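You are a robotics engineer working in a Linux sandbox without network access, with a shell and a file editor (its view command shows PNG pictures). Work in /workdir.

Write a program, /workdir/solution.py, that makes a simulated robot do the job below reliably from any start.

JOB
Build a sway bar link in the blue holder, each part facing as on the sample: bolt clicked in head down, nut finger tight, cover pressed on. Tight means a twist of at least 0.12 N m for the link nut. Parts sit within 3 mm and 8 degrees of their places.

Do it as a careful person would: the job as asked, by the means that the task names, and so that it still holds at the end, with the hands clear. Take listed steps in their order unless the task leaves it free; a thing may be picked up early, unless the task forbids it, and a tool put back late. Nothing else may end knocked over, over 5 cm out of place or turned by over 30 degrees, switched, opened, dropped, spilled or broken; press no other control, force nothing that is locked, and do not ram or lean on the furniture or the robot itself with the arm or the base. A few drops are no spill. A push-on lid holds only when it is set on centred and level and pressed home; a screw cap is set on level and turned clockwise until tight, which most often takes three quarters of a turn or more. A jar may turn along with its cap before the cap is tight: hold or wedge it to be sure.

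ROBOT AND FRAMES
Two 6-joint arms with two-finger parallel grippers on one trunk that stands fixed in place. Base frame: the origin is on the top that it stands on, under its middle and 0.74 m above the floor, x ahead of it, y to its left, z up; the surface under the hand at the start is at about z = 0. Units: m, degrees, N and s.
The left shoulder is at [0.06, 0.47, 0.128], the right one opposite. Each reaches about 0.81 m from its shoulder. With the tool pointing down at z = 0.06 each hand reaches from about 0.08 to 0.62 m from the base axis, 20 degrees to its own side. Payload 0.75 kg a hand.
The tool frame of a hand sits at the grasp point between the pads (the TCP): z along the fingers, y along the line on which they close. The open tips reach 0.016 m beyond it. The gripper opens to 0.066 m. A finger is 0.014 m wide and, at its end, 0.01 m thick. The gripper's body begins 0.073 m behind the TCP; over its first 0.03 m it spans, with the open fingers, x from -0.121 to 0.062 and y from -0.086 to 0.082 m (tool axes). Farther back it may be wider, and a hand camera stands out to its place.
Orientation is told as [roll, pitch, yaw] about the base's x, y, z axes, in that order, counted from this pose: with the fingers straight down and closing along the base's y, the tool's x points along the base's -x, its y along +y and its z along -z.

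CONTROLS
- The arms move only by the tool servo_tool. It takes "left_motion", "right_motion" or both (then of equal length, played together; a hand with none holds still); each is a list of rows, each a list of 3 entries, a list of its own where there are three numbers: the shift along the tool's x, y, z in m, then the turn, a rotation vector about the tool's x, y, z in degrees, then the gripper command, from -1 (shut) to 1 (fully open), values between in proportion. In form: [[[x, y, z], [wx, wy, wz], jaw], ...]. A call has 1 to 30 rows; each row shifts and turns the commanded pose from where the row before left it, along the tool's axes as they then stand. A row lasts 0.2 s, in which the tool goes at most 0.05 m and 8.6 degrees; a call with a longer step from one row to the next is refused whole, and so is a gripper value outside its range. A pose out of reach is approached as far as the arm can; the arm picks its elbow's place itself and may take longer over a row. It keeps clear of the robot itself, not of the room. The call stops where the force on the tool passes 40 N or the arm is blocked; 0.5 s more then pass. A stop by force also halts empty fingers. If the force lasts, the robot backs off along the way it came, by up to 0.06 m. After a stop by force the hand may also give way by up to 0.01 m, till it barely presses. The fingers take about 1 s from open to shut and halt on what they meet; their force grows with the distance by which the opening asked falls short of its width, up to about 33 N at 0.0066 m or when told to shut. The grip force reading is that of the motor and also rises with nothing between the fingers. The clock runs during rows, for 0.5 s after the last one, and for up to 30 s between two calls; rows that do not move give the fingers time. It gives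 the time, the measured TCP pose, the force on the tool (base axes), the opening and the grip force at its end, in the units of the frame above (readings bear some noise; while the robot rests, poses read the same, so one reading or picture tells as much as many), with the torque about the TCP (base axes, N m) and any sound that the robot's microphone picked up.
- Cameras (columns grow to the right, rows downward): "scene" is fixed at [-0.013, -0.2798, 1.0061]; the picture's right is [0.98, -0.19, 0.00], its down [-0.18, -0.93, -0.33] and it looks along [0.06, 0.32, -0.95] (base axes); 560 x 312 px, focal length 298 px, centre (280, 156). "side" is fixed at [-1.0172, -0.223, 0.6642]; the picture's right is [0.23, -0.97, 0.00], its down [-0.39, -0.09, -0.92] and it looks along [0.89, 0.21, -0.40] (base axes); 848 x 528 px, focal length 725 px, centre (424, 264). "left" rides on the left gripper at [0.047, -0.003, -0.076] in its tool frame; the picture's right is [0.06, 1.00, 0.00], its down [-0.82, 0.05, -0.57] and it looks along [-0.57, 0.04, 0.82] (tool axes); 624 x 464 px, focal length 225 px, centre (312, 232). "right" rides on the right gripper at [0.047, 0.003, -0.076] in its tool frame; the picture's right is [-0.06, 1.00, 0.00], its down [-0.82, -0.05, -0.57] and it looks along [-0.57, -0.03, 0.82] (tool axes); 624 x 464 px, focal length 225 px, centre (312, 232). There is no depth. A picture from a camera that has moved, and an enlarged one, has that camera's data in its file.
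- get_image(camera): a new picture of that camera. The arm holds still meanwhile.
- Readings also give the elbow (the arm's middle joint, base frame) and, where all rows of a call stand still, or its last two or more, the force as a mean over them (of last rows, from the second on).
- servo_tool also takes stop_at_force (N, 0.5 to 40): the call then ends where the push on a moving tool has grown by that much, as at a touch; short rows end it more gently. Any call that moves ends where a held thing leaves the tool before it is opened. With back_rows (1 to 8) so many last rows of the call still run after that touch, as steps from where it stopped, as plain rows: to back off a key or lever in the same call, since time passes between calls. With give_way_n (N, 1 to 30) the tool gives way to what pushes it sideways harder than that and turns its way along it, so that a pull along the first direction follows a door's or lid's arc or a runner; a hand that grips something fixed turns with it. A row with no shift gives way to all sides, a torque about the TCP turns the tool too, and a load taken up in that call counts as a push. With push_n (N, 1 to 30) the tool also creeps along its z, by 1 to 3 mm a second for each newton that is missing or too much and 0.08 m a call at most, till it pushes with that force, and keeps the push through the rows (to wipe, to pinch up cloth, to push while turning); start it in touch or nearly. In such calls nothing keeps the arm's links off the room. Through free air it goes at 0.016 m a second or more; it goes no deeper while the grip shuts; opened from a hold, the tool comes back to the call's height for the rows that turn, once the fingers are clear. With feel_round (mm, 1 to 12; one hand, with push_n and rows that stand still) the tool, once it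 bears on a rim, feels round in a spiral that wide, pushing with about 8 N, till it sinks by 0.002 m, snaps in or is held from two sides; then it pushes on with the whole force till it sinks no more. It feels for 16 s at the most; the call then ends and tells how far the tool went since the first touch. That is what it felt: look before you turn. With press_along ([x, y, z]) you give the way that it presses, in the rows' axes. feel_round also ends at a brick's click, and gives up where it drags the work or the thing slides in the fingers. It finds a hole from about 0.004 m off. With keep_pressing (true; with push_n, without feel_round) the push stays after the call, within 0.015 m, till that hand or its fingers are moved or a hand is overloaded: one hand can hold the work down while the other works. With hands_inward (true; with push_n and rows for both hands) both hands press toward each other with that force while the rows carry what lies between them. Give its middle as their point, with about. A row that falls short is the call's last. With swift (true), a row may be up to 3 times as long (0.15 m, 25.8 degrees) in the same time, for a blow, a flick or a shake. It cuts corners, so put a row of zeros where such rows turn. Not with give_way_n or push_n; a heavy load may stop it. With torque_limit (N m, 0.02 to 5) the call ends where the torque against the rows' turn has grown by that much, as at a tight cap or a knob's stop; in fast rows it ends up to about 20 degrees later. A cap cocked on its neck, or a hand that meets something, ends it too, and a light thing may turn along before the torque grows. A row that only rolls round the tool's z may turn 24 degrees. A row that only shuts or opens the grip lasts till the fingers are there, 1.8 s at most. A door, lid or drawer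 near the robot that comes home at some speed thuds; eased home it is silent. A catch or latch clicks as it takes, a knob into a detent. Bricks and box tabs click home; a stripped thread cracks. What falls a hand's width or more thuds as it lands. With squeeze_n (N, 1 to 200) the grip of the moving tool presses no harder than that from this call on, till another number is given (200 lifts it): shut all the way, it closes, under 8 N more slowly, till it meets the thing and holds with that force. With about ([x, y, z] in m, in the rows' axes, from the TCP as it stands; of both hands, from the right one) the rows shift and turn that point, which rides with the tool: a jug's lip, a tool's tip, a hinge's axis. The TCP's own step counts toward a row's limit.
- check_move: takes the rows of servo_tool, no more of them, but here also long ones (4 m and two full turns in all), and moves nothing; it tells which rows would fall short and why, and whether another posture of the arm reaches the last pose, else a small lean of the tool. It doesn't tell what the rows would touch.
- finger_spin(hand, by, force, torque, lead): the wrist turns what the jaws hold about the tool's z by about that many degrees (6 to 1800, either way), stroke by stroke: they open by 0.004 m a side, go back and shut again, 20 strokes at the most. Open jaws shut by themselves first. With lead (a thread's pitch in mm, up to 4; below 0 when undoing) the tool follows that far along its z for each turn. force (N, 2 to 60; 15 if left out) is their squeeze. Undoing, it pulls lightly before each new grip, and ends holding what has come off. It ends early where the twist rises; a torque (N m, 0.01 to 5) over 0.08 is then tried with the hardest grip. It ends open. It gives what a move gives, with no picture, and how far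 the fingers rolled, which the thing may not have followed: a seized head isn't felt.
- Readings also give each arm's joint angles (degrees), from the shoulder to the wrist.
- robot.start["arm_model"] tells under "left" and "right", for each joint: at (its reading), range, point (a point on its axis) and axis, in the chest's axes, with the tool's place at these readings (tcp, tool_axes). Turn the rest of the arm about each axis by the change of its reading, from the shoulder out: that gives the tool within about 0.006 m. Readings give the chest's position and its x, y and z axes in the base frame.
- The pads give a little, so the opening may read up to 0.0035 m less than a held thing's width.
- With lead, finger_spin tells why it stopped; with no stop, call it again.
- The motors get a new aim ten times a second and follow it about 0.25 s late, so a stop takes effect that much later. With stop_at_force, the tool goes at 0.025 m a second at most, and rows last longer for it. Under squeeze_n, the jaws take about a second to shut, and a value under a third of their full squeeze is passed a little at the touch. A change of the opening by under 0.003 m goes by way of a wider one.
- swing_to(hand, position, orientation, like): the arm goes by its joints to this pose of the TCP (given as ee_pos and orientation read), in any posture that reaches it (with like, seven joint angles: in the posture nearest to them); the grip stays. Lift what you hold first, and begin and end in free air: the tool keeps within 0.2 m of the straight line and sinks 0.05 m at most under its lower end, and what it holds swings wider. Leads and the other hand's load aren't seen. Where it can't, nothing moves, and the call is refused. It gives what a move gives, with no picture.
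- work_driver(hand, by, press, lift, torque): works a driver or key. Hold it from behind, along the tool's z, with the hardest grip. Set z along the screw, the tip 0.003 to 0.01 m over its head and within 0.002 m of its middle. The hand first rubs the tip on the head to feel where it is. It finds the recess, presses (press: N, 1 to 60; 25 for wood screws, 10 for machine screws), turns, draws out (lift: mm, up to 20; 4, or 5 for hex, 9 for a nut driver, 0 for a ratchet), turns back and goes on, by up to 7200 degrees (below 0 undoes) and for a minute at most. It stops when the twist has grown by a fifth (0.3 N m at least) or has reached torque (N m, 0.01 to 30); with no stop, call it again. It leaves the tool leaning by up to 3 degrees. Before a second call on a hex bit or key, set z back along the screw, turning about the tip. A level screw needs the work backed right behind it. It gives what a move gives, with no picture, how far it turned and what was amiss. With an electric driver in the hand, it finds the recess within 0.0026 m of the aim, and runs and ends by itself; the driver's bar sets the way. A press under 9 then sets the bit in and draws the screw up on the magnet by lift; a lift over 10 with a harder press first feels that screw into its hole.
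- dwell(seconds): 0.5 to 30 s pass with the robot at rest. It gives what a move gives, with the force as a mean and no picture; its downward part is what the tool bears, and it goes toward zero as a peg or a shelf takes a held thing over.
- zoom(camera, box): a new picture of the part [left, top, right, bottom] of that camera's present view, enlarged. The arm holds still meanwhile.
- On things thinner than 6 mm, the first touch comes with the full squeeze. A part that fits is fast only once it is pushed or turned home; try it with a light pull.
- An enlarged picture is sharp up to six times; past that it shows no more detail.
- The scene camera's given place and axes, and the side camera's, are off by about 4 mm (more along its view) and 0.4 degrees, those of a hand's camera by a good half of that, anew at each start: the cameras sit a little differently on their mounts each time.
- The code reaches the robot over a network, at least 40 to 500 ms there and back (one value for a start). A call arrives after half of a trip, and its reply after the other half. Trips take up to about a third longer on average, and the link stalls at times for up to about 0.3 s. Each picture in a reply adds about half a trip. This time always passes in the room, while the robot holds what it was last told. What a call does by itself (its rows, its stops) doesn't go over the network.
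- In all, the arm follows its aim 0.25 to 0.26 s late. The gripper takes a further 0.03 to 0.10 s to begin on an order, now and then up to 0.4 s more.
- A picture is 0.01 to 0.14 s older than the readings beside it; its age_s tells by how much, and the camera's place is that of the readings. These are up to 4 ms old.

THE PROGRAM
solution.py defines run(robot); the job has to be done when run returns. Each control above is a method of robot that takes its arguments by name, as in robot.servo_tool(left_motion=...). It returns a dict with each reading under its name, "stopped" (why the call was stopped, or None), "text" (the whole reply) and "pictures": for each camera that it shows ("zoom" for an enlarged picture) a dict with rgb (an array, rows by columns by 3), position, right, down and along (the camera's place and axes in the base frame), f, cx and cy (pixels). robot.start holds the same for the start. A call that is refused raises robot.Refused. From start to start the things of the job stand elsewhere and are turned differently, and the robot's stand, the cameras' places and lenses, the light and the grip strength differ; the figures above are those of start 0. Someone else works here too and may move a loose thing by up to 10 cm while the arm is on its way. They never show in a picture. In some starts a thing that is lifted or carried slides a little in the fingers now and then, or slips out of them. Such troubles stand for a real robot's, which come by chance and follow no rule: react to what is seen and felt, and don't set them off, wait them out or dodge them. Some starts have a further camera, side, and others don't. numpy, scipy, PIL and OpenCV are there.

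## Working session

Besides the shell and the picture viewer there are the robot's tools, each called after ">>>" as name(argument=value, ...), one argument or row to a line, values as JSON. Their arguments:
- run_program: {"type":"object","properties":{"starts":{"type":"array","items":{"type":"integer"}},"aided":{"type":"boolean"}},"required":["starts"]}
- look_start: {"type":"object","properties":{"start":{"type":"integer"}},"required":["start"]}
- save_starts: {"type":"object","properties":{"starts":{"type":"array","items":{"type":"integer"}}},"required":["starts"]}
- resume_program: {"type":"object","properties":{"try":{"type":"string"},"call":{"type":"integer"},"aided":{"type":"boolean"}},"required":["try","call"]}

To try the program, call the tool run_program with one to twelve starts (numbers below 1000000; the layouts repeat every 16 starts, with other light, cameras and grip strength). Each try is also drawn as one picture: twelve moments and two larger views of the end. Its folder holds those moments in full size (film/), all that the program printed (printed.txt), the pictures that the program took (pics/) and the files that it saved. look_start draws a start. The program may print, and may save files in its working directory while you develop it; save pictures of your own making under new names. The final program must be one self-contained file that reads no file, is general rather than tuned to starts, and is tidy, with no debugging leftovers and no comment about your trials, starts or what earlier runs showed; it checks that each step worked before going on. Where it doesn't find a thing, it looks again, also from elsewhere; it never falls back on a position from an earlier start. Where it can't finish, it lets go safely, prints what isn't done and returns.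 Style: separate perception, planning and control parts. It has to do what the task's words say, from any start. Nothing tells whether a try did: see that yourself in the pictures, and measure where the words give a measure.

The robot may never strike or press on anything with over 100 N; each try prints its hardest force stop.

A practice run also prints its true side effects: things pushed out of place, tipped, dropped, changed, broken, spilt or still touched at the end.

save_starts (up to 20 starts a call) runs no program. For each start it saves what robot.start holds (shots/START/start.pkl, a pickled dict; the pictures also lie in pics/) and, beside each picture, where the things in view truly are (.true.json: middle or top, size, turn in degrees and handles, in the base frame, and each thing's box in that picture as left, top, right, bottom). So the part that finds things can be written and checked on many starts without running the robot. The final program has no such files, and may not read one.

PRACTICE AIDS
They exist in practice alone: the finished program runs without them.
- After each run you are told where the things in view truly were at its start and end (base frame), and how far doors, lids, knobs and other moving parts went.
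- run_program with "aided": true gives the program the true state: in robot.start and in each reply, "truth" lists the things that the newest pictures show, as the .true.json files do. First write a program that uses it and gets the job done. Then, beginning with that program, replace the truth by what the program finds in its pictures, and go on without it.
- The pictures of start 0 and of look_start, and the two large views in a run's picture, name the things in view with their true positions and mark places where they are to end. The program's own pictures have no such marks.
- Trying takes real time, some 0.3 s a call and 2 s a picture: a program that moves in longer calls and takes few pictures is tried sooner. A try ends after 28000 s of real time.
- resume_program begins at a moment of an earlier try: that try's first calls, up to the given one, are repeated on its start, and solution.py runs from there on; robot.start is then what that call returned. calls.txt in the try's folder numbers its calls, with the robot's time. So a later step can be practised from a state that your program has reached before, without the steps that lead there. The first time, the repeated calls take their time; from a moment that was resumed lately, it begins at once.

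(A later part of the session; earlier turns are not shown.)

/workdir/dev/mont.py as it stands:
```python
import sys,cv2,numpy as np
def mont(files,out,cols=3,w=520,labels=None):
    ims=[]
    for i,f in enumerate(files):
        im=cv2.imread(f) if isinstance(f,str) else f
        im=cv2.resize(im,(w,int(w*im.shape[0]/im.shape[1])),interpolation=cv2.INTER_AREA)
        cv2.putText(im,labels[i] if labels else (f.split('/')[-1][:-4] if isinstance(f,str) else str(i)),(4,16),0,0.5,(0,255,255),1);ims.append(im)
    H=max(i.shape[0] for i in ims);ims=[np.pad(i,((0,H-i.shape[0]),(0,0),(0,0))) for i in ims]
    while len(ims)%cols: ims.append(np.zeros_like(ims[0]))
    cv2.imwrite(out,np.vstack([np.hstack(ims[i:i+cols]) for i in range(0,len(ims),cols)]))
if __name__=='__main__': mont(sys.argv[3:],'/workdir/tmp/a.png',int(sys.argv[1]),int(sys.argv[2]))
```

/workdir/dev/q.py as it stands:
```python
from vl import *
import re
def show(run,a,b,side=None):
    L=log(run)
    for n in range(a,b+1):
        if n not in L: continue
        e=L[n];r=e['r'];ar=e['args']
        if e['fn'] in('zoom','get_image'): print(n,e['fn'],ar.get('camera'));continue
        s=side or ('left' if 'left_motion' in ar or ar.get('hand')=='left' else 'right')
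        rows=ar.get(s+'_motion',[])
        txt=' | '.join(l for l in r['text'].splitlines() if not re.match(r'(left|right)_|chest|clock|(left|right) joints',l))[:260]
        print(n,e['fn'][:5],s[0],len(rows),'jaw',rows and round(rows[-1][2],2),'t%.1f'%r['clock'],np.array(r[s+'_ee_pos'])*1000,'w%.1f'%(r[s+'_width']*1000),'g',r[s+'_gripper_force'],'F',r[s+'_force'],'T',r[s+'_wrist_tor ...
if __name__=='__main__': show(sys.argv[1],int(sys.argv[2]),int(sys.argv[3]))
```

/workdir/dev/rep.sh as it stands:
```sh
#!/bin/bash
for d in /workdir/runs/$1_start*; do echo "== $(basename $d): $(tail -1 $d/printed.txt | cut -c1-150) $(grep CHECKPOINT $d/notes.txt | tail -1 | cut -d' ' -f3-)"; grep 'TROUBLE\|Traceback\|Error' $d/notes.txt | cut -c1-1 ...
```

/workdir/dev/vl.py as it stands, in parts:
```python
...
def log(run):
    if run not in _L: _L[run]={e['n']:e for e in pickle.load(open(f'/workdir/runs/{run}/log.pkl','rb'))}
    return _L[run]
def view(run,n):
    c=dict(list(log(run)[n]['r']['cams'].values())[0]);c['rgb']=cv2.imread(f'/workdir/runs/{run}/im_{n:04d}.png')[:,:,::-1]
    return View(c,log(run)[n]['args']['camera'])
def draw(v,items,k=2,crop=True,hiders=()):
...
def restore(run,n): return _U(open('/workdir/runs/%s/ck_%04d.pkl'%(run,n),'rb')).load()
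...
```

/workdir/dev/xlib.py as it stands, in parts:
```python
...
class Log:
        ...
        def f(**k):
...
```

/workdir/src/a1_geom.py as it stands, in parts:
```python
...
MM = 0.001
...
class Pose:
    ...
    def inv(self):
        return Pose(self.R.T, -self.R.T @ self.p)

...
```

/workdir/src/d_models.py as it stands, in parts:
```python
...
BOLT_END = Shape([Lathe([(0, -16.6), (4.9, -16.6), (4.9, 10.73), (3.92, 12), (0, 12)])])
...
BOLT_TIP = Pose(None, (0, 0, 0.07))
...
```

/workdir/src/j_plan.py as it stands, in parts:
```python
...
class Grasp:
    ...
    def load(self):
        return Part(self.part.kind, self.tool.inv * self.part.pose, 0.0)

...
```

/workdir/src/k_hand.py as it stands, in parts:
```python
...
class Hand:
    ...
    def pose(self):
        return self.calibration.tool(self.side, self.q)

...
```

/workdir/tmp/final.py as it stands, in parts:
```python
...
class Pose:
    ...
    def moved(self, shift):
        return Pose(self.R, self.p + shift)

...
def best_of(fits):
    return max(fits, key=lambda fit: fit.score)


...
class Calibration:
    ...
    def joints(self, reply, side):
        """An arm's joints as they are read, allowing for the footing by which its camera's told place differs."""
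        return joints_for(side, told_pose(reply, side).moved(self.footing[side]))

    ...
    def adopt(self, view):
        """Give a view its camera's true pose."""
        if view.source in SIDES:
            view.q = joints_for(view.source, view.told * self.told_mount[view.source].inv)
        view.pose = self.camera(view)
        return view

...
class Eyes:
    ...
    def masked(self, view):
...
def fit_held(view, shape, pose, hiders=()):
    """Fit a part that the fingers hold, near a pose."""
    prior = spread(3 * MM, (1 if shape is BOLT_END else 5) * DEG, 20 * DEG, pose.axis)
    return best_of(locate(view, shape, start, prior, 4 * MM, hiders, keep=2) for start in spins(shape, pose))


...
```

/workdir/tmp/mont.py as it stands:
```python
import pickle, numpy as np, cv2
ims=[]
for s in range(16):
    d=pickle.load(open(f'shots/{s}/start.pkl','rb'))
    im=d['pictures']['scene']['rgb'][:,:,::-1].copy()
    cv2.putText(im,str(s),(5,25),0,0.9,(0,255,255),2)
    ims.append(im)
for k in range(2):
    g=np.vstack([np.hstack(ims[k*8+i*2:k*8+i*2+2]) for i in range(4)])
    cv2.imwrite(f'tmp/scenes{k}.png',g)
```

>>> run_program(
  starts=[146,147,148,149,150,151],
)

```text
start 146: the program ran to its end; ended at 1564 s after 975 calls; force stops 0; side effects: none; picture: runs/051_start146/film.png
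truly, at the start (base frame, m): dished washer middle [0.22, 0.199, 0.023], turned -91.0 degrees; red bushing middle [0.158, 0.321, 0.013], turned -36.0 degrees; red bushing middle [0.025, -0.16, 0.029], turned -89.0 degrees; dished washer middle [0.157, -0.222, 0.018], turned -89.0 degrees; black spacer middle [0.201, 0.361, 0.028], turned -152.0 degrees; dished washer middle [0.09, -0.158, 0.023], turned -89.0 degrees; red bushing middle [0.252, 0.042, 0.01], turned 127.0 degrees; red bushing middle [0.285, 0.198, 0.029], turned -91.0 degrees; dished washer middle [0.156, 0.266, 0.018], turned -91.0 degrees; long link bolt middle [0.286, 0.263, 0.091], turned -91.0 degrees; link nut middle [0.027, -0.225, 0.023], turned -89.0 degrees; yellow nut cover middle [0.149, 0.029, 0.017], turned -130.0 degrees; sample link middle [0.34, -0.04, 0.094], turned -90.0 degrees; sample sign middle [0.34, -0.165, 0.023], turned -90.0 degrees; grease tube middle [0.54, 0.41, 0.075], turned -96.0 degrees; bolt board middle [0.221, 0.234, 0.017], turned -91.0 degrees
truly, at the end (base frame, m): dished washer middle [0.12, 0.05, 0.032], turned -106.0 degrees; red bushing middle [0.12, 0.05, 0.141], turned 23.0 degrees; red bushing middle [0.12, 0.05, 0.161], turned 145.0 degrees; dished washer middle [0.12, 0.05, 0.17], turned -116.0 degrees; black spacer middle [0.12, 0.05, 0.101], turned 22.0 degrees; dished washer middle [0.12, 0.05, 0.132], turned -104.0 degrees; red bushing middle [0.12, 0.05, 0.041], turned 128.0 degrees; red bushing middle [0.12, 0.05, 0.062], turned -128.0 degrees; dished washer middle [0.12, 0.05, 0.07], turned -114.0 degrees; long link bolt middle [0.12, 0.05, 0.104], turned -151.0 degrees; link nut middle [0.12, 0.05, 0.178], turned -83.0 degrees; yellow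 nut cover middle [0.12, 0.05, 0.183], turned 169.0 degrees; washer fluid jug middle [0.54, -0.42, 0.135], turned -82.0 degrees; grease tube middle [0.54, 0.41, 0.075], turned -96.0 degrees; bolt board middle [0.221, 0.235, 0.017], turned -91.0 degrees; sample sign middle [0.34, -0.165, 0.023], turned -90.0 degrees
Trying again: the spacer has slipped out of the fingers.
Trying again: the bushing has slipped out of the fingers.
Trying again: the washer has slipped out of the fingers.
Trying again: the nut has slipped out of the fingers.
Trying again: the cover has slipped out of the fingers.
The link is built: bolt clicked in, nut tight, cover pressed on.

start 147: the program ran to its end; ended at 1320 s after 888 calls; force stops 0; side effects: none; picture: runs/051_start147/film.png
truly, at the start (base frame, m): dished washer middle [0.198, -0.151, 0.023], turned 77.0 degrees; red bushing middle [0.153, -0.316, 0.01], turned -149.0 degrees; red bushing middle [0.251, 0.193, 0.029], turned 97.0 degrees; dished washer middle [0.115, 0.242, 0.018], turned 97.0 degrees; black spacer middle [-0.003, -0.195, 0.028], turned -174.0 degrees; dished washer middle [0.187, 0.185, 0.023], turned 97.0 degrees; red bushing middle [0.297, 0.276, 0.01], turned 24.0 degrees; red bushing middle [0.134, -0.137, 0.029], turned 77.0 degrees; dished washer middle [0.247, -0.228, 0.018], turned 77.0 degrees; long link bolt middle [0.12, -0.2, 0.091], turned 77.0 degrees; link nut middle [0.244, 0.257, 0.023], turned 97.0 degrees; yellow nut cover middle [0.031, 0.301, 0.009], turned -62.0 degrees; bolt board middle [0.19, -0.185, 0.017], turned 77.0 degrees; nut board middle [0.183, 0.22, 0.013], turned 97.0 degrees
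truly, at the end (base frame, m): dished washer middle [0.13, 0.001, 0.032], turned 79.0 degrees; red bushing middle [0.131, 0.0, 0.041], turned 101.0 degrees; red bushing middle [0.129, 0.0, 0.161], turned -1.0 degrees; dished washer middle [0.117, 0.226, 0.021], turned 97.0 degrees; black spacer middle [0.13, -0.001, 0.101], turned -174.0 degrees; dished washer middle [0.13, 0.001, 0.132], turned 72.0 degrees; red bushing middle [0.129, 0.0, 0.141], turned -44.0 degrees; red bushing middle [0.13, 0.0, 0.061], turned 79.0 degrees; dished washer middle [0.13, 0.0, 0.07], turned 112.0 degrees; long link bolt middle [0.13, 0.0, 0.104], turned 91.0 degrees; link nut middle [0.242, 0.254, 0.023], turned 96.0 degrees; yellow nut cover middle [0.031, 0.301, 0.009], turned -62.0 degrees; nut board middle [0.181, 0.217, 0.013], turned 96.0 degrees; bolt board middle [0.19, -0.185, 0.017], turned 77.0 degrees
Trying again: the spacer has slipped out of the fingers.
Trying again: the bushing has slipped out of the fingers.
Trying again: the left hand does not get where it should.
Trying again: the washer has slipped out of the fingers.
Trying again: no washer is found.
Trying again: no washer is found.
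Trying again: no washer is found.
Trying again: no washer is found.
Trying again: no washer is found.
Trying again: no washer is found.
Trying again: no washer is found.
Trying again: no washer is found.
Stopped, because no washer is found. Not done: washer, nut, cover

start 148: the program ran to its end; ended at 1392 s after 958 calls; force stops 0; side effects: none; picture: runs/051_start148/film.png
truly, at the start (base frame, m): dished washer middle [0.18, -0.207, 0.023], turned 80.0 degrees; red bushing middle [-0.032, -0.18, 0.01], turned 134.0 degrees; red bushing middle [0.154, 0.136, 0.029], turned 95.0 degrees; dished washer middle [0.019, 0.19, 0.018], turned 95.0 degrees; black spacer middle [0.271, -0.338, 0.028], turned -67.0 degrees; dished washer middle [0.089, 0.13, 0.023], turned 95.0 degrees; red bushing middle [0.098, 0.289, 0.01], turned -42.0 degrees; red bushing middle [0.116, -0.196, 0.029], turned 80.0 degrees; dished washer middle [0.232, -0.283, 0.018], turned 80.0 degrees; long link bolt middle [0.104, -0.26, 0.091], turned 80.0 degrees; link nut middle [0.148, 0.2, 0.023], turned 95.0 degrees; yellow nut cover middle [0.104, -0.034, 0.017], turned 92.0 degrees; bolt board middle [0.174, -0.242, 0.017], turned 80.0 degrees; nut board middle [0.086, 0.165, 0.013], turned 95.0 degrees
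truly, at the end (base frame, m): dished washer middle [0.13, -0.001, 0.132], turned 80.0 degrees; red bushing middle [0.13, 0.0, 0.041], turned 113.0 degrees; red bushing middle [0.129, 0.0, 0.061], turned 80.0 degrees; dished washer middle [0.13, 0.0, 0.07], turned 109.0 degrees; black spacer middle [0.131, 0.0, 0.101], turned -11.0 degrees; dished washer middle [0.13, 0.0, 0.032], turned 110.0 degrees; red bushing middle [0.131, 0.0, 0.141], turned -101.0 degrees; red bushing middle [0.13, 0.0, 0.161], turned -36.0 degrees; dished washer middle [0.175, -0.129, 0.004], turned 80.0 degrees; long link bolt middle [0.13, 0.0, 0.104], turned 90.0 degrees; link nut middle [0.148, 0.2, 0.023], turned 95.0 degrees; yellow nut cover middle [0.258, -0.005, 0.009], turned 139.0 degrees; bolt board middle [0.173, -0.24, 0.017], turned 80.0 degrees; nut board middle [0.086, 0.165, 0.013], turned 95.0 degrees
Trying again: the spacer has slipped out of the fingers.
Trying again: the top of the link is not seen.
Trying again: the bushing has slipped out of the fingers.
Trying again: a bushing is not where it was seen.
Trying again: the washer has slipped out of the fingers.
Trying again: no washer is found.
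Trying again: no washer is found.
Trying again: no washer is found.
Trying again: no washer is found.
Trying again: no washer is found.
Trying again: no washer is found.
Trying again: no washer is found.
Trying again: no washer is found.
Stopped, because no washer is found. Not done: washer, nut, cover

start 149: the program ran to its end; ended at 230 s after 129 calls; force stops 0; side effects: none; picture: runs/051_start149/film.png
truly, at the start (base frame, m): dished washer middle [0.157, 0.109, 0.023], turned -105.0 degrees; red bushing middle [0.14, 0.189, 0.023], turned -177.0 degrees; red bushing middle [0.082, -0.226, 0.029], turned -126.0 degrees; dished washer middle [0.149, -0.355, 0.018], turned -126.0 degrees; black spacer middle [0.2, -0.063, 0.008], turned 179.0 degrees; dished washer middle [0.135, -0.264, 0.023], turned -126.0 degrees; red bushing middle [0.211, -0.313, 0.019], turned -92.0 degrees; red bushing middle [0.219, 0.092, 0.029], turned -105.0 degrees; dished washer middle [0.111, 0.189, 0.018], turned -105.0 degrees; long link bolt middle [0.237, 0.154, 0.091], turned -105.0 degrees; link nut middle [0.044, -0.278, 0.023], turned -126.0 degrees; yellow nut cover middle [0.246, -0.066, 0.009], turned 59.0 degrees; washer fluid jug middle [0.54, -0.52, 0.135], turned -82.0 degrees; grease tube middle [0.54, 0.31, 0.075], turned -96.0 degrees; sample sign middle [0.34, -0.265, 0.023], turned -90.0 degrees; nut board middle [0.114, -0.292, 0.013], turned -126.0 degrees
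truly, at the end (base frame, m): dished washer middle [0.157, 0.109, 0.023], turned -105.0 degrees; red bushing middle [0.14, 0.189, 0.023], turned -177.0 degrees; red bushing middle [0.082, -0.226, 0.029], turned -126.0 degrees; dished washer middle [0.149, -0.355, 0.018], turned -126.0 degrees; black spacer middle [0.191, -0.019, 0.008], turned -90.0 degrees; dished washer middle [0.135, -0.264, 0.023], turned -126.0 degrees; red bushing middle [0.211, -0.313, 0.019], turned -92.0 degrees; red bushing middle [0.219, 0.092, 0.029], turned -105.0 degrees; dished washer middle [0.111, 0.189, 0.018], turned -105.0 degrees; long link bolt middle [0.347, 0.24, 0.007], turned -125.0 degrees; link nut middle [0.044, -0.278, 0.023], turned -126.0 degrees; yellow nut cover middle [0.246, -0.066, 0.009], turned 59.0 degrees; washer fluid jug middle [0.54, -0.52, 0.135], turned -82.0 degrees; sample sign middle [0.34, -0.265, 0.023], turned -90.0 degrees; nut board middle [0.114, -0.292, 0.013], turned -126.0 degrees; grease tube middle [0.54, 0.31, 0.075], turned -96.0 degrees
Trying again: the bolt is not seen in the fingers.
Trying again: the bolt is not seen in the fingers.
Trying again: the bolt is not seen in the fingers.
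Trying again: the bolt is not seen in the fingers.
Trying again: the bolt is not seen in the fingers.
Trying again: the bolt is not seen in the fingers.
Trying again: the bolt is not seen in the fingers.
Trying again: the bolt is not seen in the fingers.
Trying again: the bolt is not seen in the fingers.
Stopped, because the bolt is not seen in the fingers. Not done: bolt, washer, bushing, bushing, washer, spacer, washer, bushing, bushing, washer, nut, cover

start 150: the program ran to its end; ended at 1119 s after 789 calls; force stops 1, the hardest at 40 N; side effects: none; picture: runs/051_start150/film.png
truly, at the start (base frame, m): dished washer middle [0.152, 0.252, 0.023], turned -72.0 degrees; red bushing middle [0.092, 0.324, 0.019], turned 157.0 degrees; red bushing middle [0.1, -0.074, 0.029], turned -95.0 degrees; dished washer middle [0.223, -0.151, 0.018], turned -95.0 degrees; black spacer middle [0.133, 0.02, 0.036], turned -49.0 degrees; dished washer middle [0.164, -0.08, 0.023], turned -95.0 degrees; red bushing middle [0.039, -0.249, 0.01], turned -164.0 degrees; red bushing middle [0.214, 0.271, 0.029], turned -72.0 degrees; dished washer middle [0.071, 0.294, 0.018], turned -72.0 degrees; long link bolt middle [0.194, 0.333, 0.091], turned -72.0 degrees; link nut middle [0.094, -0.139, 0.023], turned -95.0 degrees; yellow nut cover middle [-0.022, -0.108, 0.009], turned -88.0 degrees; sample link middle [0.34, -0.04, 0.094], turned -90.0 degrees; sample sign middle [0.34, -0.165, 0.023], turned -90.0 degrees; nut board middle [0.161, -0.115, 0.013], turned -95.0 degrees; grease tube middle [0.54, 0.41, 0.075], turned -96.0 degrees
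truly, at the end (base frame, m): dished washer middle [0.12, 0.05, 0.032], turned -103.0 degrees; red bushing middle [0.119, 0.05, 0.041], turned -174.0 degrees; red bushing middle [0.12, 0.05, 0.161], turned -35.0 degrees; dished washer middle [0.12, 0.05, 0.17], turned -26.0 degrees; black spacer middle [0.119, 0.05, 0.101], turned -143.0 degrees; dished washer middle [0.119, 0.05, 0.132], turned 146.0 degrees; red bushing middle [0.119, 0.05, 0.141], turned 88.0 degrees; red bushing middle [0.12, 0.05, 0.061], turned -84.0 degrees; dished washer middle [0.12, 0.05, 0.07], turned 68.0 degrees; long link bolt middle [0.12, 0.05, 0.104], turned -90.0 degrees; link nut middle [0.139, -0.015, 0.009], turned -67.0 degrees; yellow nut cover middle [-0.022, -0.108, 0.009], turned -88.0 degrees; washer fluid jug middle [0.54, -0.42, 0.135], turned -82.0 degrees; bolt board middle [0.142, 0.285, 0.017], turned -72.0 degrees; grease tube middle [0.54, 0.41, 0.075], turned -96.0 degrees; sample sign middle [0.34, -0.165, 0.023], turned -90.0 degrees
Trying again: a spacer is not where it was seen.
Trying again: the spacer has slipped out of the fingers.
Trying again: the bushing has slipped out of the fingers.
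Trying again: the right arm was stopped: stopped in row 5 (right hand): the force on the tool passed its limit at 40 N (the readings are from after the stop); the commanded pose is now the measured one.
Trying again: the washer has slipped out of the fingers.
Trying again: the nut has slipped out of the fingers.
Trying again: neither hand can get at a nut.
Trying again: neither hand can get at a nut.
Trying again: neither hand can get at a nut.
Trying again: neither hand can get at a nut.
Trying again: neither hand can get at a nut.
Trying again: neither hand can get at a nut.
Trying again: neither hand can get at a nut.
Trying again: neither hand can get at a nut.
Stopped, because neither hand can get at a nut. Not done: nut, cover

start 151: the program ran to its end; ended at 1150 s after 807 calls; force stops 0; side effects: none; picture: runs/051_start151/film.png
truly, at the start (base frame, m): dished washer middle [0.192, 0.128, 0.023], turned -70.0 degrees; red bushing middle [0.087, 0.22, 0.013], turned -145.0 degrees; red bushing middle [0.046, -0.245, 0.029], turned -108.0 degrees; dished washer middle [0.15, -0.346, 0.018], turned -108.0 degrees; black spacer middle [0.215, -0.086, 0.028], turned 139.0 degrees; dished washer middle [0.108, -0.265, 0.023], turned -108.0 degrees; red bushing middle [0.091, -0.087, 0.018], turned 58.0 degrees; red bushing middle [0.253, 0.15, 0.029], turned -70.0 degrees; dished washer middle [0.108, 0.167, 0.018], turned -70.0 degrees; long link bolt middle [0.231, 0.211, 0.091], turned -70.0 degrees; link nut middle [0.026, -0.307, 0.023], turned -108.0 degrees; yellow nut cover middle [0.115, -0.155, 0.009], turned 145.0 degrees; sample link middle [0.29, -0.14, 0.094], turned -90.0 degrees; sample sign middle [0.29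, -0.265, 0.023], turned -90.0 degrees; bolt board middle [0.18, 0.161, 0.017], turned -70.0 degrees; grease tube middle [0.49, 0.31, 0.075], turned -96.0 degrees
truly, at the end (base frame, m): dished washer middle [0.071, -0.05, 0.132], turned -61.0 degrees; red bushing middle [0.07, -0.05, 0.141], turned -36.0 degrees; red bushing middle [0.069, -0.05, 0.061], turned -109.0 degrees; dished washer middle [0.069, -0.05, 0.07], turned -68.0 degrees; black spacer middle [0.07, -0.05, 0.101], turned 93.0 degrees; dished washer middle [0.07, -0.05, 0.032], turned -122.0 degrees; red bushing middle [0.071, -0.05, 0.041], turned 41.0 degrees; red bushing middle [0.23, -0.154, 0.01], turned 138.0 degrees; dished washer middle [0.108, 0.167, 0.018], turned -70.0 degrees; long link bolt middle [0.07, -0.05, 0.104], turned -89.0 degrees; link nut middle [0.026, -0.307, 0.023], turned -108.0 degrees; yellow nut cover middle [0.115, -0.155, 0.009], turned 145.0 degrees; washer fluid jug middle [0.49, -0.52, 0.135], turned -82.0 degrees; sample sign middle [0.29, -0.265, 0.023], turned -90.0 degrees; grease tube middle [0.49, 0.31, 0.075], turned -96.0 degrees; nut board middle [0.097, -0.298, 0.013], turned -108.0 degrees
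Trying again: a bushing is not where it was seen.
Trying again: the spacer has slipped out of the fingers.
Trying again: the bushing has slipped out of the fingers.
Trying again: no bushing is found.
Trying again: no bushing is found.
Trying again: no bushing is found.
Trying again: no bushing is found.
Trying again: no bushing is found.
Trying again: neither hand can get at a bushing.
Trying again: neither hand can get at a bushing.
Trying again: neither hand can get at a bushing.
Stopped, because neither hand can get at a bushing. Not done: bushing, washer, nut, cover
```

```bash
cd /workdir/dev; ./rep.sh 051 14
```

```text
== 051_start146: The link is built: bolt clicked in, nut tight, cover pressed on. held cover t=1512
[264] the spacer has slipped out of the fingers
[429] the bushing has slipped out of the fingers
[567] the washer has slipped out of the fingers
[623] the nut has slipped out of the fingers
[887] the cover has slipped out of the fingers
== 051_start147: Stopped, because no washer is found. Not done: washer, nut, cover step 9 t=810
[234] the spacer has slipped out of the fingers
[359] the bushing has slipped out of the fingers
[410] the left hand does not get where it should
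[488] the washer has slipped out of the fingers
[533] no washer is found
[577] no washer is found
[621] no washer is found
[665] no washer is found
[709] no washer is found
[753] no washer is found
[797] no washer is found
[841] no washer is found
[885] no washer is found
== 051_start148: Stopped, because no washer is found. Not done: washer, nut, cover step 9 t=894
[274] the spacer has slipped out of the fingers
[302] the top of the link is not seen
[474] the bushing has slipped out of the fingers
[489] a bushing is not where it was seen
[561] the washer has slipped out of the fingers
[606] no washer is found
[650] no washer is found
[694] no washer is found
[737] no washer is found
[781] no washer is found
[824] no washer is found
[867] no washer is found
[911] no washer is found
[955] no washer is found
== 051_start149: Stopped, because the bolt is not seen in the fingers. Not done: bolt, washer, bushing, bushing, washer, spacer, washer, bushing, bushing, washer, nut, held bolt t=204
[59] the bolt is not seen in the fingers
[67] the bolt is not seen in the fingers
[74] the bolt is not seen in the fingers
[81] the bolt is not seen in the fingers
[88] the bolt is not seen in the fingers
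[95] the bolt is not seen in the fingers
[102] the bolt is not seen in the fingers
[109] the bolt is not seen in the fingers
[114] the bolt is not seen in the fingers
[119] the bolt is not seen in the fingers
== 051_start150: Stopped, because neither hand can get at a nut. Not done: nut, cover step 10 t=903
[51] a spacer is not where it was seen
[376] the spacer has slipped out of the fingers
[515] the bushing has slipped out of the fingers
[546] the right arm was stopped: stopped in row 5 (right hand): the force on the tool passed its limit at 40 N (the readings are from after th
[600] the washer has slipped out of the fingers
[659] the nut has slipped out of the fingers
[674] neither hand can get at a nut
[688] neither hand can get at a nut
[702] neither hand can get at a nut
[716] neither hand can get at a nut
[730] neither hand can get at a nut
[744] neither hand can get at a nut
[758] neither hand can get at a nut
[772] neither hand can get at a nut
== 051_start151: Stopped, because neither hand can get at a bushing. Not done: bushing, washer, nut, cover step 8 t=723
[146] a bushing is not where it was seen
[330] the spacer has slipped out of the fingers
[510] the bushing has slipped out of the fingers
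[555] no bushing is found
[599] no bushing is found
[643] no bushing is found
[687] no bushing is found
[731] no bushing is found
[762] neither hand can get at a bushing
[776] neither hand can get at a bushing
[790] neither hand can get at a bushing
[804] neither hand can get at a bushing
```

```bash
cd /workdir/dev; grep -v "seen \|sample" ../runs/051_start149/notes.txt | cut -c1-170 | head -60; R=../runs/051_start149; python3 mont.py 4 400 $(ls $R/im_00[56]*.png | head -8)
```

```text
[12] tips left 0.79
[14] fixture left bolt board doubt 29.2 score 0.71 True 0.7269898517162426 [ 0.1  -4.91 -1.63  0.28 -0.09 -1.24]
[16] fixture left bolt board doubt 1.4 score 0.71 True 1.108587557051292 [ 0.3   1.19 -0.24 -0.08  0.23  0.09]
[18] fixture left bolt board doubt 0.8 score 0.71 True 1.585366407664884 [ 0.61 -0.63  0.38  0.26 -0.18  0.  ]
[20] fixture left bolt board doubt 1.9 score 0.73 True 1.1287852717374203 [ 0.06  0.52 -0.02 -0.2  -0.    0.  ]
[22] fixture left bolt board doubt 1.4 score 0.58 True 1.1954501701677664 [ 0.09 -0.93 -1.06  0.    0.04  0.1 ]
[23] tips left 0.74
[25] fixture left holder doubt 1.6 score 0.57 True 1.52755911448451 [-0.7  -0.53 -0.13  0.57 -1.29 -0.14]
[27] fixture left holder doubt 0.9 score 0.55 True 1.1380535664908 [ 0.41 -0.16 -0.63 -0.05 -0.85  0.14]
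[28] tips right 0.71
[32] fixture right nut board doubt 27.3 score 0.73 True 2.005565005970031 [14.05  3.05 -0.57 -0.27 -2.48  4.94]
[34] fixture right nut board doubt 1.5 score 0.75 True 1.1732010169096736 [ 0.37  0.08  0.75 -0.27 -0.44  0.05]
[36] fixture right nut board doubt 0.8 score 0.69 True 1.1917110038792293 [ 0.46 -0.27 -0.04 -0.25  0.21 -0.09]
[38] fixture right nut board doubt 0.9 score 0.74 True 1.0589061984056227 [ 0.31 -0.06 -0.33  0.19  0.07 -0.12]
[40] fixture right nut board doubt 0.6 score 0.72 True 0.8490064200989393 [ 0.24 -0.19  0.12 -0.19 -0.08 -0.07]
[41] tips right 0.76
[43] fixture right holder doubt 2.1 score 0.58 True 3.1325525299976125 [ 0.61  2.77 -1.85  1.53 -0.91  0.1 ]
[45] fixture right holder doubt 1.1 score 0.63 True 1.9014666419706727 [-0.1  -0.13  2.26 -0.29 -1.24  0.05]
[45] CHECKPOINT bearings t=100
[47] examined spacer [199.06 -62.74   7.18] [-0.99  0.01 -0.15] -> [189.92 -17.72   8.96] [ 1.   -0.03  0.02] [(0.64, 89), (0.11, 89), (0.11, 91), (0.05, 98), (0.03, 3)]
[47] CHECKPOINT step 0 t=109
[47] TAKE bolt ('bolt board', 3) left cost 0.4 clearance 7 bite 8.0 axis [ 0.09 -0.15 -0.98]
[51] refit bolt 0.61 [ 0.34 -1.31  0.07 -0.04 -0.   -0.  ] [235.25 153.68  91.07]
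[53] refit bolt 0.64 [-0.07  0.18 -0.01  0.09  0.09  0.  ] [235.18 153.86  91.06]
[53] settled 0 [-1.15  0.51  1.12] 1.11 [-0.38 -0.08 -0.06] drift [0. 0. 0. 0. 0. 0.] [-0.09 -0.05 -0.    0.   -0.14  0.  ]
[56] settled 2 [ 0.39 -0.57 -0.13] 0.67 [-0.43 -0.46 -0.07] drift [ 0.    0.01  0.   -0.08  0.02  0.  ] [-0.1  -0.1   0.15 -0.08 -0.25 -0.02]
[57] gripped 8.5 [-0.51  0.16  0.31]
[59] load 0.15 [-10.24   0.15 -63.58  -0.02   1.51   1.1 ] [ 2.59  0.15 14.51] [-10.93  -0.34 -56.24]
[60] OFFER left cost 0.5 [-82.1   27.89  57.94  -3.75  85.45  22.48]
[60] CHECKPOINT held bolt t=132
[65] settled 3 [ 0.36  0.08 -3.05] 0.6 [0.23 0.63 0.19] drift [ 0.    0.39  0.   -0.    0.04  0.  ] [-0.1   0.32  0.12  0.   -0.11 -0.13]
[66] fixture left holder doubt 0.7 score 0.54 True 1.6917368846728817 [-0.61 -0.37 -0.09 -0.04 -0.99  0.04]
[67] load 0.23 [-11.68   0.55 -71.34   0.08  -0.57  -0.37] [1.15 0.55 6.75] [ -8.88   0.   -56.6 ]
[68] OFFER left cost 0.5 [-82.07  27.92  57.89  -3.76  85.47  22.57]
[68] CHECKPOINT held bolt t=144
[72] settled 2 [ 1.03 -0.64 -2.81] 1.0 [0.34 0.   0.01] drift [0.   0.24 0.   0.   0.   0.  ] [-0.1   0.48  0.08  0.05 -0.11 -0.13]
[73] fixture left holder doubt 0.7 score 0.54 True 1.4499640156900937 [-0.33 -0.41 -0.33 -0.39 -0.94  0.01]
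[74] load 0.21 [-12.01   0.94 -70.94   0.58  -1.56  -0.07] [0.82 0.94 7.15] [ -7.9    0.45 -56.75]
[75] OFFER left cost 0.5 [-82.06  27.93  57.88  -3.76  85.48  22.59]
[75] CHECKPOINT held bolt t=152
[79] settled 2 [-0.65  1.74 -2.89] 2.23 [ 0.67  0.11 -0.02] drift [0.   0.14 0.   0.   0.24 0.  ] [-0.07  0.48  0.08  0.02  0.13 -0.13]
[80] fixture left holder doubt 0.6 score 0.53 True 1.4272840268987463 [ 0.06 -0.42 -0.13 -0.27 -1.09  0.  ]
[81] load 0.24 [-11.66   0.45 -70.36  -0.33  -0.88   0.26] [1.16 0.45 7.73] [ -8.58  -0.5  -56.65]
[82] OFFER left cost 0.5 [-82.07  27.93  57.88  -3.76  85.48  22.57]
[82] CHECKPOINT held bolt t=161
[86] settled 2 [-0.07  1.21 -2.6 ] 1.55 [0.47 0.16 0.08] drift [0.   0.12 0.   0.   0.18 0.  ] [-0.07  0.41 -0.    0.02  0.31 -0.13]
[87] fixture left holder doubt 0.6 score 0.55 True 1.2059190880562782 [ 0.16 -0.26 -0.38 -0.13 -1.08 -0.01]
[88] load 0.23 [-12.61   0.9  -69.54   0.42  -1.59   0.59] [0.21 0.9  8.55] [ -7.88   0.19 -56.75]
[89] OFFER left cost 0.5 [-82.08  27.92  57.89  -3.76  85.47  22.55]
[89] CHECKPOINT held bolt t=170
[93] settled 2 [ 0.12  0.19 -2.62] 0.56 [ 0.31 -0.01  0.12] drift [0.   0.17 0.   0.   0.   0.  ] [-0.07  0.52 -0.23  0.02  0.3  -0.13]
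[94] fixture left holder doubt 0.6 score 0.55 True 1.186659004169758 [-0.08 -0.09 -0.13 -0.28 -1.18  0.01]
[95] load 0.22 [-12.18   0.93 -70.66   0.68  -1.47  -0.29] [0.65 0.93 7.43] [ -7.99   0.59 -56.73]
[96] OFFER left cost 0.5 [-82.08  27.92  57.89  -3.76  85.47  22.55]
[96] CHECKPOINT held bolt t=179
[100] settled 2 [ 1.27 -0.41 -2.71] 1.22 [ 0.34  0.07 -0.2 ] drift [0.   0.22 0.   0.   0.   0.  ] [-0.03  0.68 -0.38 -0.    0.15 -0.03]
[101] fixture left holder doubt 0.6 score 0.55 True 1.1349460643187421 [ 0.01 -0.01 -0.28 -0.47 -1.08 -0.  ]
[102] load 0.21 [-12.59   0.88 -69.66   0.75  -1.59  -0.01] [0.23 0.88 8.43] [ -7.88   0.61 -56.75]
[103] OFFER left cost 0.5 [-82.08  27.91  57.9   -3.75  85.46  22.54]
[103] CHECKPOINT held bolt t=188
```

View /workdir/tmp/a.png

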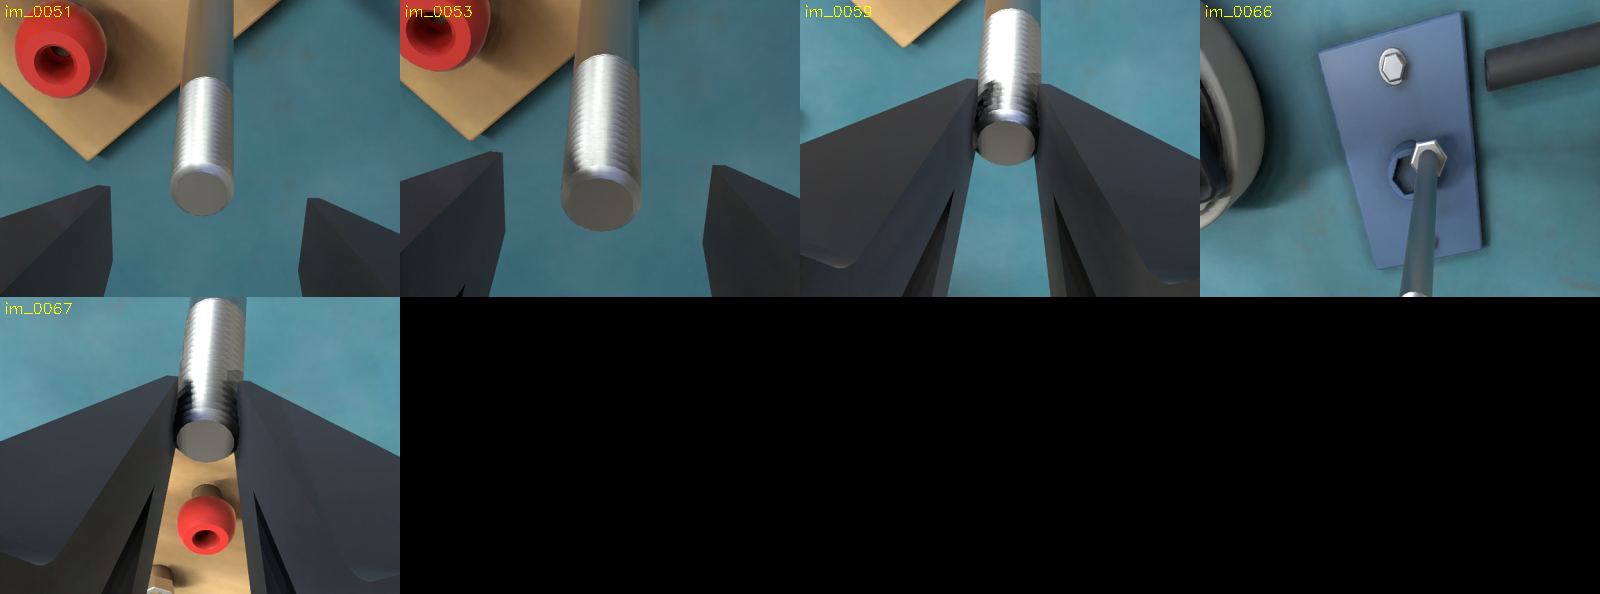

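```bash
cd /workdir/dev; cat ../src/c_fit.py; sed -n 60,90p vl.py | cut -c1-260; for f in ../runs/04[678]_*/notes.txt ../runs/05*/notes.txt; do grep "   end " $f | awk '{printf "%s ",$3}' | cut -c1-20; done | tr '\n' '|'
```

```text
# ======================================================================
# Perception: pictures, and fitting a model's edges to them
# ======================================================================

class View:
    """A picture with its lens and the pose that its camera is believed to have."""

    def __init__(self, picture, source=None):
        self.source, self.q = source, None
        self.rgb = np.ascontiguousarray(picture["rgb"])
        self.f = float(picture["f"])
        self.centre = np.array([picture["cx"], picture["cy"]], float)
        self.size = np.array(self.rgb.shape[1::-1])
        axes = np.array([picture["right"], picture["down"], picture["along"]], float).T
        self.told = Pose(Rotation.from_matrix(axes).as_matrix(), picture["position"])
        self.pose = self.told
        self.blind = np.zeros(self.rgb.shape[:2], bool)
        self.tone = np.sqrt(self.rgb.astype(np.float32) + 6)
        self.blurred = {}

    def pixels(self, points):
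        q = self.pose.inv(points)
        return self.centre + self.f * q[..., :2] / np.maximum(q[..., 2:], 1e-3)

    def ray(self, pixel):
        pixel = np.asarray(pixel, float)
        return np.concatenate([(pixel - self.centre) / self.f, np.ones_like(pixel[..., :1])], -1) @ self.pose.R.T

    def at_height(self, pixel, z):
        way = self.ray(pixel)
        return self.pose.p + way * (z - self.pose.p[2]) / way[..., 2:]

    def pixel_size(self, point):
        return max(self.pose.inv(point)[2], 0.02) / self.f

    def shows(self, points, margin=2):
        uv = self.pixels(points)
        ok = (uv > margin).all(-1) & (uv < self.size - margin).all(-1)
        ij = np.clip(uv, 0, self.size - 1).astype(int)
        return ok & ~self.blind[ij[..., 1], ij[..., 0]]

    def sample(self, uv, blur):
        if blur not in self.blurred:
            self.blurred[blur] = cv2.GaussianBlur(self.tone, (0, 0), blur)
        uv = (uv - 0.5).astype(np.float32)
        return cv2.remap(self.blurred[blur], uv[..., 0], uv[..., 1], cv2.INTER_LINEAR,
                         borderMode=cv2.BORDER_REPLICATE)


class Fit:
    """A fitted pose in the base frame and in the camera's, the share of edges that were found, and how firm it is."""

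    def __init__(self, view, pose, score=0.0, information=None, count=0):
        self.pose, self.seen, self.score, self.count = pose, view.pose.inv * pose, score, count
        self.information = np.zeros((6, 6)) if information is None else information

    def worth(self):
        return self.score * np.sqrt(self.count)


def best_of(fits):
    return max(fits, key=lambda fit: fit.score)


def spread(shift, tilt, spin=None, axis=UP):
    """The information matrix of a pose that is known to so many m and radians."""
    information = np.zeros((6, 6))
    information[:3, :3] = np.diag(1 / np.broadcast_to(shift, 3) ** 2)
    along = np.outer(axis, axis)
    information[3:, 3:] = (np.eye(3) - along) / tilt ** 2 + along / (spin or tilt) ** 2
    return information


def pinned(point, pose, shift):
    """The information matrix of a pose of which one point is known to so many m."""
    slope = np.c_[np.eye(3), -np.cross(np.eye(3), point - pose.p)]
    return slope.T @ slope / shift ** 2


def visible_edges(view, shape, pose, hiders=(), spacing=5):
    """Points on the edges that the view shows of a shape, with their pixels and normals there."""
    step = spacing * view.pixel_size(pose((shape.low + shape.high) / 2))
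    points, tangents = shape.edges(pose.inv(view.pose.p), min(step, shape.size / 25))
    points, tangents = pose(points), tangents @ pose.R.T
    keep = view.shows(points)
    for hider in hiders:
        keep &= ~hider(points, view.pose.p)
    points, tangents = points[keep], tangents[keep]
    uv = view.pixels(points)
    along = view.pixels(points + 1e-4 * tangents) - uv
    length = np.maximum(np.linalg.norm(along, axis=1), 1e-9)
    keep = np.diff(np.cumsum(np.minimum(1.3 * length / length.max(initial=1e-9), 1)).astype(int), prepend=0) > 0
    return points[keep], uv[keep], (np.c_[-along[:, 1], along[:, 0]] / length[:, None])[keep]


def hidden_by(shape, pose):
    """A test of which points a shape at a pose hides from an eye."""
    def test(points, eye):
        if len(points) == 0:
            return np.zeros(0, bool)
        local, eye = pose.inv(points), pose.inv(eye)
        way = eye - local
        way /= np.linalg.norm(way, axis=1)[:, None]
        nearest = (((shape.low + shape.high) / 2 - local) * way).sum(1)
        march = nearest[:, None] + np.linspace(-0.5, 0.5, 60) * shape.size
        return (shape.inside(local[:, None] + march[..., None] * way[:, None]) & (march > 0.3 * MM)).any(1)
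    return test


def edge_strength(view, uv, normals, reach, stride=1.0):
    """How strongly the picture changes across each edge point, at offsets along its normal."""
    offsets = np.arange(-reach - 1, reach + 2) * stride
    line = uv[:, None] + offsets[:, None] * normals[:, None]
    side = 1.5 * np.c_[normals[:, 1], -normals[:, 0]][:, None]
    blur = 0.7 if stride < 1.5 else 1.5
    middle, left, right = (view.sample(line + k * side, blur) for k in (0, -1, 1))
    profile = (middle + left + right) / 3
    across = np.linalg.norm(profile[:, 2:] - profile[:, :-2], axis=2) / 2
    along = np.linalg.norm(left - right, axis=2)[:, 1:-1] / 3 * stride
    return offsets[1:-1], np.maximum(across - 0.7 * along, 0)


def find_edges(view, uv, normals, scatter):
    """For each edge point the offset of the likeliest edge along its normal, and a weight of 0 to 1."""
    stride = max(1.0, scatter / 5)
    offsets, strength = edge_strength(view, uv, normals, int(2.5 * scatter / stride) + 2, stride)
    before, here, after = strength[:, :-2], strength[:, 1:-1], strength[:, 2:]
    peak = (here >= before) & (here > after)
    clear = np.maximum(here - 0.5 * np.median(strength, axis=1)[:, None], 0)
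    worth = peak * clear / (clear + EDGE_CONTRAST)
    best = (worth * np.exp(-0.5 * (offsets[1:-1] / (1.3 * scatter)) ** 2)).argmax(1)
    rows = np.arange(len(uv))
    a, b, c = before[rows, best], here[rows, best], after[rows, best]
    fine = np.clip(0.5 * (a - c) / np.minimum(a - 2 * b + c, -1e-6), -0.5, 0.5)
    return offsets[1:-1][best] + fine * stride, worth[rows, best]


EDGE_CONTRAST = 0.2


def edge_jacobian(view, points, normals, origin):
    """Pixels by which edge points move along their normals for a step of the pose about origin."""
    q = view.pose.inv(points)
    slope = np.c_[normals, -(normals * q[:, :2]).sum(1) / q[:, 2]] * view.f / q[:, 2:]
    slope = slope @ view.pose.R.T
    return np.c_[slope, np.cross(points - origin, slope)]


def fit_edges(view, shape, pose, prior, scatters=(6, 4, 2.5, 1.5, 1.2), hiders=(), anchor=None):
    """Refine a pose until the shape's edges lie on the picture's; prior ties it to the anchor."""
    anchor = anchor or pose
    information, score, points = np.zeros((6, 6)), 0.0, []
    for scatter in scatters:
        points, uv, normals = visible_edges(view, shape, pose, hiders)
        if len(points) < 12:
            return Fit(view, pose)
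        found, worth = find_edges(view, uv, normals, scatter)
        jacobian = edge_jacobian(view, points, normals, pose.p)
        drift, step = pose.minus(anchor), np.zeros(6)
        noise = max(0.35, 0.25 * scatter) ** 2 * max(1.0, len(points) / 30)
        for _ in range(6):
            miss = found - jacobian @ step
            weight = worth / (1 + (miss / (0.6 * scatter)) ** 2) ** 2
            information = jacobian.T @ (jacobian * weight[:, None]) / noise
            step = np.linalg.solve(information + prior, jacobian.T @ (weight * found) / noise - prior @ drift)
        pose = pose.nudged(step)
        score = float(np.mean(worth * np.exp(-0.5 * (found - jacobian @ step) ** 2)))
    return Fit(view, pose, score, information, len(points))


def slide_to_edges(view, shape, pose, reach, hiders=(), keep=3):
    """The best places for a shape when it is slid across the picture by up to reach (m)."""
    points, uv, normals = visible_edges(view, shape, pose, hiders, spacing=7)
    if len(points) < 12:
        return [pose]
    middle = points.mean(0)
    scale = view.pixel_size(middle)
    shrink = float(np.clip(shape.size / scale / 130, 1, 4))
    low, high = (np.clip(x, 0, view.size).astype(int) for x in (uv.min(0) - reach / scale - 16, uv.max(0) + reach / scale + 16))
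    small = cv2.resize(view.tone[low[1]:high[1], low[0]:high[0]], None, fx=1 / shrink, fy=1 / shrink, interpolation=cv2.INTER_AREA)
    small = cv2.GaussianBlur(small, (0, 0), 0.7)
    gx, gy = (cv2.Sobel(small, cv2.CV_32F, *d) / 8 for d in ((1, 0), (0, 1)))
    span = int(reach / scale / shrink) + 1
    total = np.zeros((2 * span + 1, 2 * span + 1), np.float32)
    sector = np.round(np.arctan2(normals[:, 1], normals[:, 0]) / (np.pi / 8)).astype(int) % 8
    for k in np.unique(sector):
        c, s = np.cos(k * np.pi / 8), np.sin(k * np.pi / 8)
        across = np.linalg.norm(gx * c + gy * s, axis=2) - np.linalg.norm(gy * c - gx * s, axis=2)
        across = np.maximum(across, 0)
        layer = cv2.GaussianBlur(across / (across + 1.5 * EDGE_CONTRAST), (0, 0), 1.0)
        layer = np.pad(layer.astype(np.float32), span + 1)
        for u, v in ((uv[sector == k] - low) / shrink).astype(int) + 1:
            total += layer[v:v + 2 * span + 1, u:u + 2 * span + 1]
    peaks = np.argwhere(total == cv2.dilate(total, np.ones((5, 5))))
    peaks = peaks[np.argsort(-total[peaks[:, 0], peaks[:, 1]])][:keep]
    return [pose.moved(view.pose.R[:, :2] @ (peak[::-1] - span) * shrink * scale) for peak in peaks]


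def locate(view, shape, pose, prior, reach, hiders=(), keep=3):
    """Search within reach of a pose and return the best fit."""
    return max((fit_edges(view, shape, start, prior, hiders=hiders)
                for start in slide_to_edges(view, shape, pose, reach, hiders, keep)), key=Fit.worth)


def shaken(view, shape, fit, prior, steps, hiders=(), anchor=None):
    """The best of a fit and those begun some steps away, which may free it of a shadow's or a highlight's edge."""
    for step in steps:
        fit = max(fit, fit_edges(view, shape, fit.pose.nudged(step), prior, hiders=hiders, anchor=anchor), key=Fit.worth)
    return fit


def depth_shakes(view, pose, share=0.025):
    return [np.r_[sign * share * (pose.p - view.pose.p), 0, 0, 0] for sign in (1, -1)]


def turn_shakes(angle):
    return [sign * angle * np.eye(6)[k] for k in (3, 4) for sign in (1, -1)]


def rod_shakes(view, pose):
    """Steps for a long part: turning either way across its axis, along it, and toward the camera or away."""
    sight_line = unit(pose.p - view.pose.p)
    across = unit(np.cross(pose.axis, sight_line))
    steps = ([np.r_[0, 0, 0, 4 * DEG * axis] for axis in (np.cross(pose.axis, across), across)]
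             + [np.r_[shift, 0, 0, 0] for shift in (4 * MM * pose.axis, 2.5 * MM * sight_line)])
    return [sign * step for step in steps for sign in (1, -1)]
        for t in json.load(open(f))['things']: T[(t['name'],tuple(t['centre']))]=t
    return list(T.values())

def start(s): return pickle.load(open(f'/workdir/shots/{s}/start.pkl','rb'))
def tboards(s):
    o={}
    for t in truth(s):
        if t['name']=='bolt board': o['bolt board']=Pose(rot_z(t['yaw']*DEG),t['centre'][:2]+[0])
        if t['name']=='link nut':
            R=rot_z((t['yaw']+180)*DEG);o['nut board']=Pose(R,flat(t['centre'])-R@np.array([-0.03,0.065,0]))
    return o
def mosaic(run):
    c=pickle.load(open(f'/workdir/runs/{run}/mosaic.pkl','rb'));c['rgb']=cv2.imread(f'/workdir/runs/{run}/mosaic.png')[:,:,::-1];v=View(c,'scene');v.blind=v.rgb.max(2)==0;return v
def note(*a): print(*a)
_src=open('/workdir/dev/xlib.py').read()
exec(_src[_src.index('def _named'):_src.index('def checkpoint')]);LOG=None
def restore(run,n): return _U(open('/workdir/runs/%s/ck_%04d.pkl'%(run,n),'rb')).load()
def first_ck(run): return restore(run,int(sorted(glob.glob(f'/workdir/runs/{run}/ck_*'))[0][-8:-4]))
def remosaic(run,rig,n0=None,points=None,detail=0.75*MM):
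    L=log(run)
    if n0 is None: n0=min(n for n,e in L.items() if e['fn']=='get_image')
    it=iter(range(n0,9999));cam=L[n0]['args']['camera']
    def link(control,**k):
        n=next(it);key,c=list(L[n]['r']['cams'].items())[0];c=dict(c);c['rgb']=cv2.imread(f'/workdir/runs/{run}/im_{n:04d}.png')[:,:,::-1];return {'pictures':{key:c}}
    rig.eyes.link=link
    if cam in SIDES: rig.hands[cam].width=0.066
    keep=rig.calibration.mounts['scene'].value.copy()
    if cam=='scene' and n0<15: rig.calibration.mounts['scene'].value[:]=0
    v=rig.eyes.mosaic(cam,WORK_AREA if points is None else points,detail);rig.calibration.mounts['scene'].value[:]=keep
    return rig.calibration.adopt(v)
def mos(s):
0.74 0.72 0.73 0.74 |0.73 0.76 0.76 0.75 |0.77 0.71 0.71 0.71 |0.77 0.81 0.78 0.79 |0.68 0.72 0.71 0.72 |0.75 0.79 0.78 |0.79 0.78 0.79 0.78 |0.76 0.72 0.72 0.72 |0.71 0.74 0.74 |0.73 0.72 0.72 0.73 |0.75 0.76 0.76 0.75 |0.79 0.79 0.8 |0.76 0.74 0.72 0.73 |0.67 0.74 0.71 0.72 |0.7 0.71 0.7 0.7 0.7|0.72 0.76 0.74 0.75 |0.71 0.72 0.73 |0.71 0.76 0.75 0.74 |0.81 0.8 0.82 0.82 |0.79 0.76 0.75 0.76 |0.76 0.78 0.77 0.78 |0.74 0.66 0.7 0.71 0|0.71 0.72 0.75 0.74 |0.76 0.75 0.78 0.78 |0.7 0.7 0.73 0.72 0.|0.78 0.8 0.8 |0.78 0.73 0.73 0.73 |0.74 0.73 0.74 |0.76 0.76 0.72 |
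```

```bash
cd /workdir/dev; cat > t5.py <<'EOF'
from vl import *
run='051_start149';rig=restore(run,60);h=rig.hands['left'];L=log(run)
def vw(n):
    v=view(run,n);m=max(k for k in L if k<n and L[k]['fn']=='servo_tool');v.q=rig.calibration.joints(L[m]['r'],v.source);h.q=v.q;h.width=L[m]['r']['left_width'];return rig.eyes.masked(rig.calibration.adopt(v))
ims=[]
for n in (59,67):
    v=vw(n);po=h.pose*h.load.pose*BOLT_TIP;print(h.pose.inv(po.p)*1000)
    ims.append(draw(v,[(BOLT_END,po)],2,False))
    fs=[fit_held(v,BOLT_END,po.moved(-d*MM*po.axis)) for d in (-4,0,3,6,9,12,15)]
    print([(round(f.score,2),f.count,(h.pose.inv(f.pose.p)*1000).round(1)) for f in fs])
    ims.append(draw(v,[(BOLT_END,best_of(fs).pose)],2,False))
cv2.imwrite('/workdir/tmp/a.png',cv2.resize(np.hstack(ims),None,fx=0.33,fy=0.33,interpolation=cv2.INTER_AREA))
EOF
python3 t5.py; python3 q.py 051_start149 56 60 | cut -c1-150
```

```text
[ 1.28 -0.16  9.05]
[(0.08, 125, array([-1.5,  3.8,  4.7])), (0.14, 110, array([ 3. ,  0.6, 13.4])), (0.32, 118, array([ 4. ,  0.2, 18.9])), (0.43, 116, array([ 2.1,  0.5, 23.4])), (0.73, 116, array([ 2.6,  0.5, 24.3])), (0.72, 117, array([ 2.6,  0.5, 24.4])), (0.72, 117, array([ 2.6,  0.5, 24.4]))]
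[ 1.28 -0.16  9.05]
[(0.25, 103, array([1. , 0.7, 6.1])), (0.26, 104, array([-1.2,  0.3,  7.1])), (0.26, 118, array([ 4.3,  0.8, 15.6])), (0.73, 117, array([ 2.5,  0.6, 24.1])), (0.73, 117, array([ 2.5,  0.6, 24.1])), (0.73, 117, array([ 2.5,  0.6, 24.1])), (0.64, 119, array([ 2.3,  0.6, 24.3]))]
56 servo l 2 jaw -0.27 t126.5 [237.3 153.2 168.6] w23.5 g 0.1 F [-1.9, 4.4, -3.2] T -0.04 q6 -0.3  
57 servo l 4 jaw -1.0 t128.4 [237.2 153.1 168.7] w8.5 g 33.0 F [0.4, 0.3, 0.4] T -0.01 q6 -0.3  
58 servo l 8 jaw -1.0 t130.7 [236.9 153.3 203. ] w8.3 g 33.1 F [-0.3, -0.3, -9.5] T 0.01 q6 -0.5  
59 zoom left
60 servo l 2 jaw -1.0 t132.1 [237.  153.2 207.2] w8.3 g 32.6 F [0.3, -0.9, -10.6] T 0.03 q6 -0.5  
```

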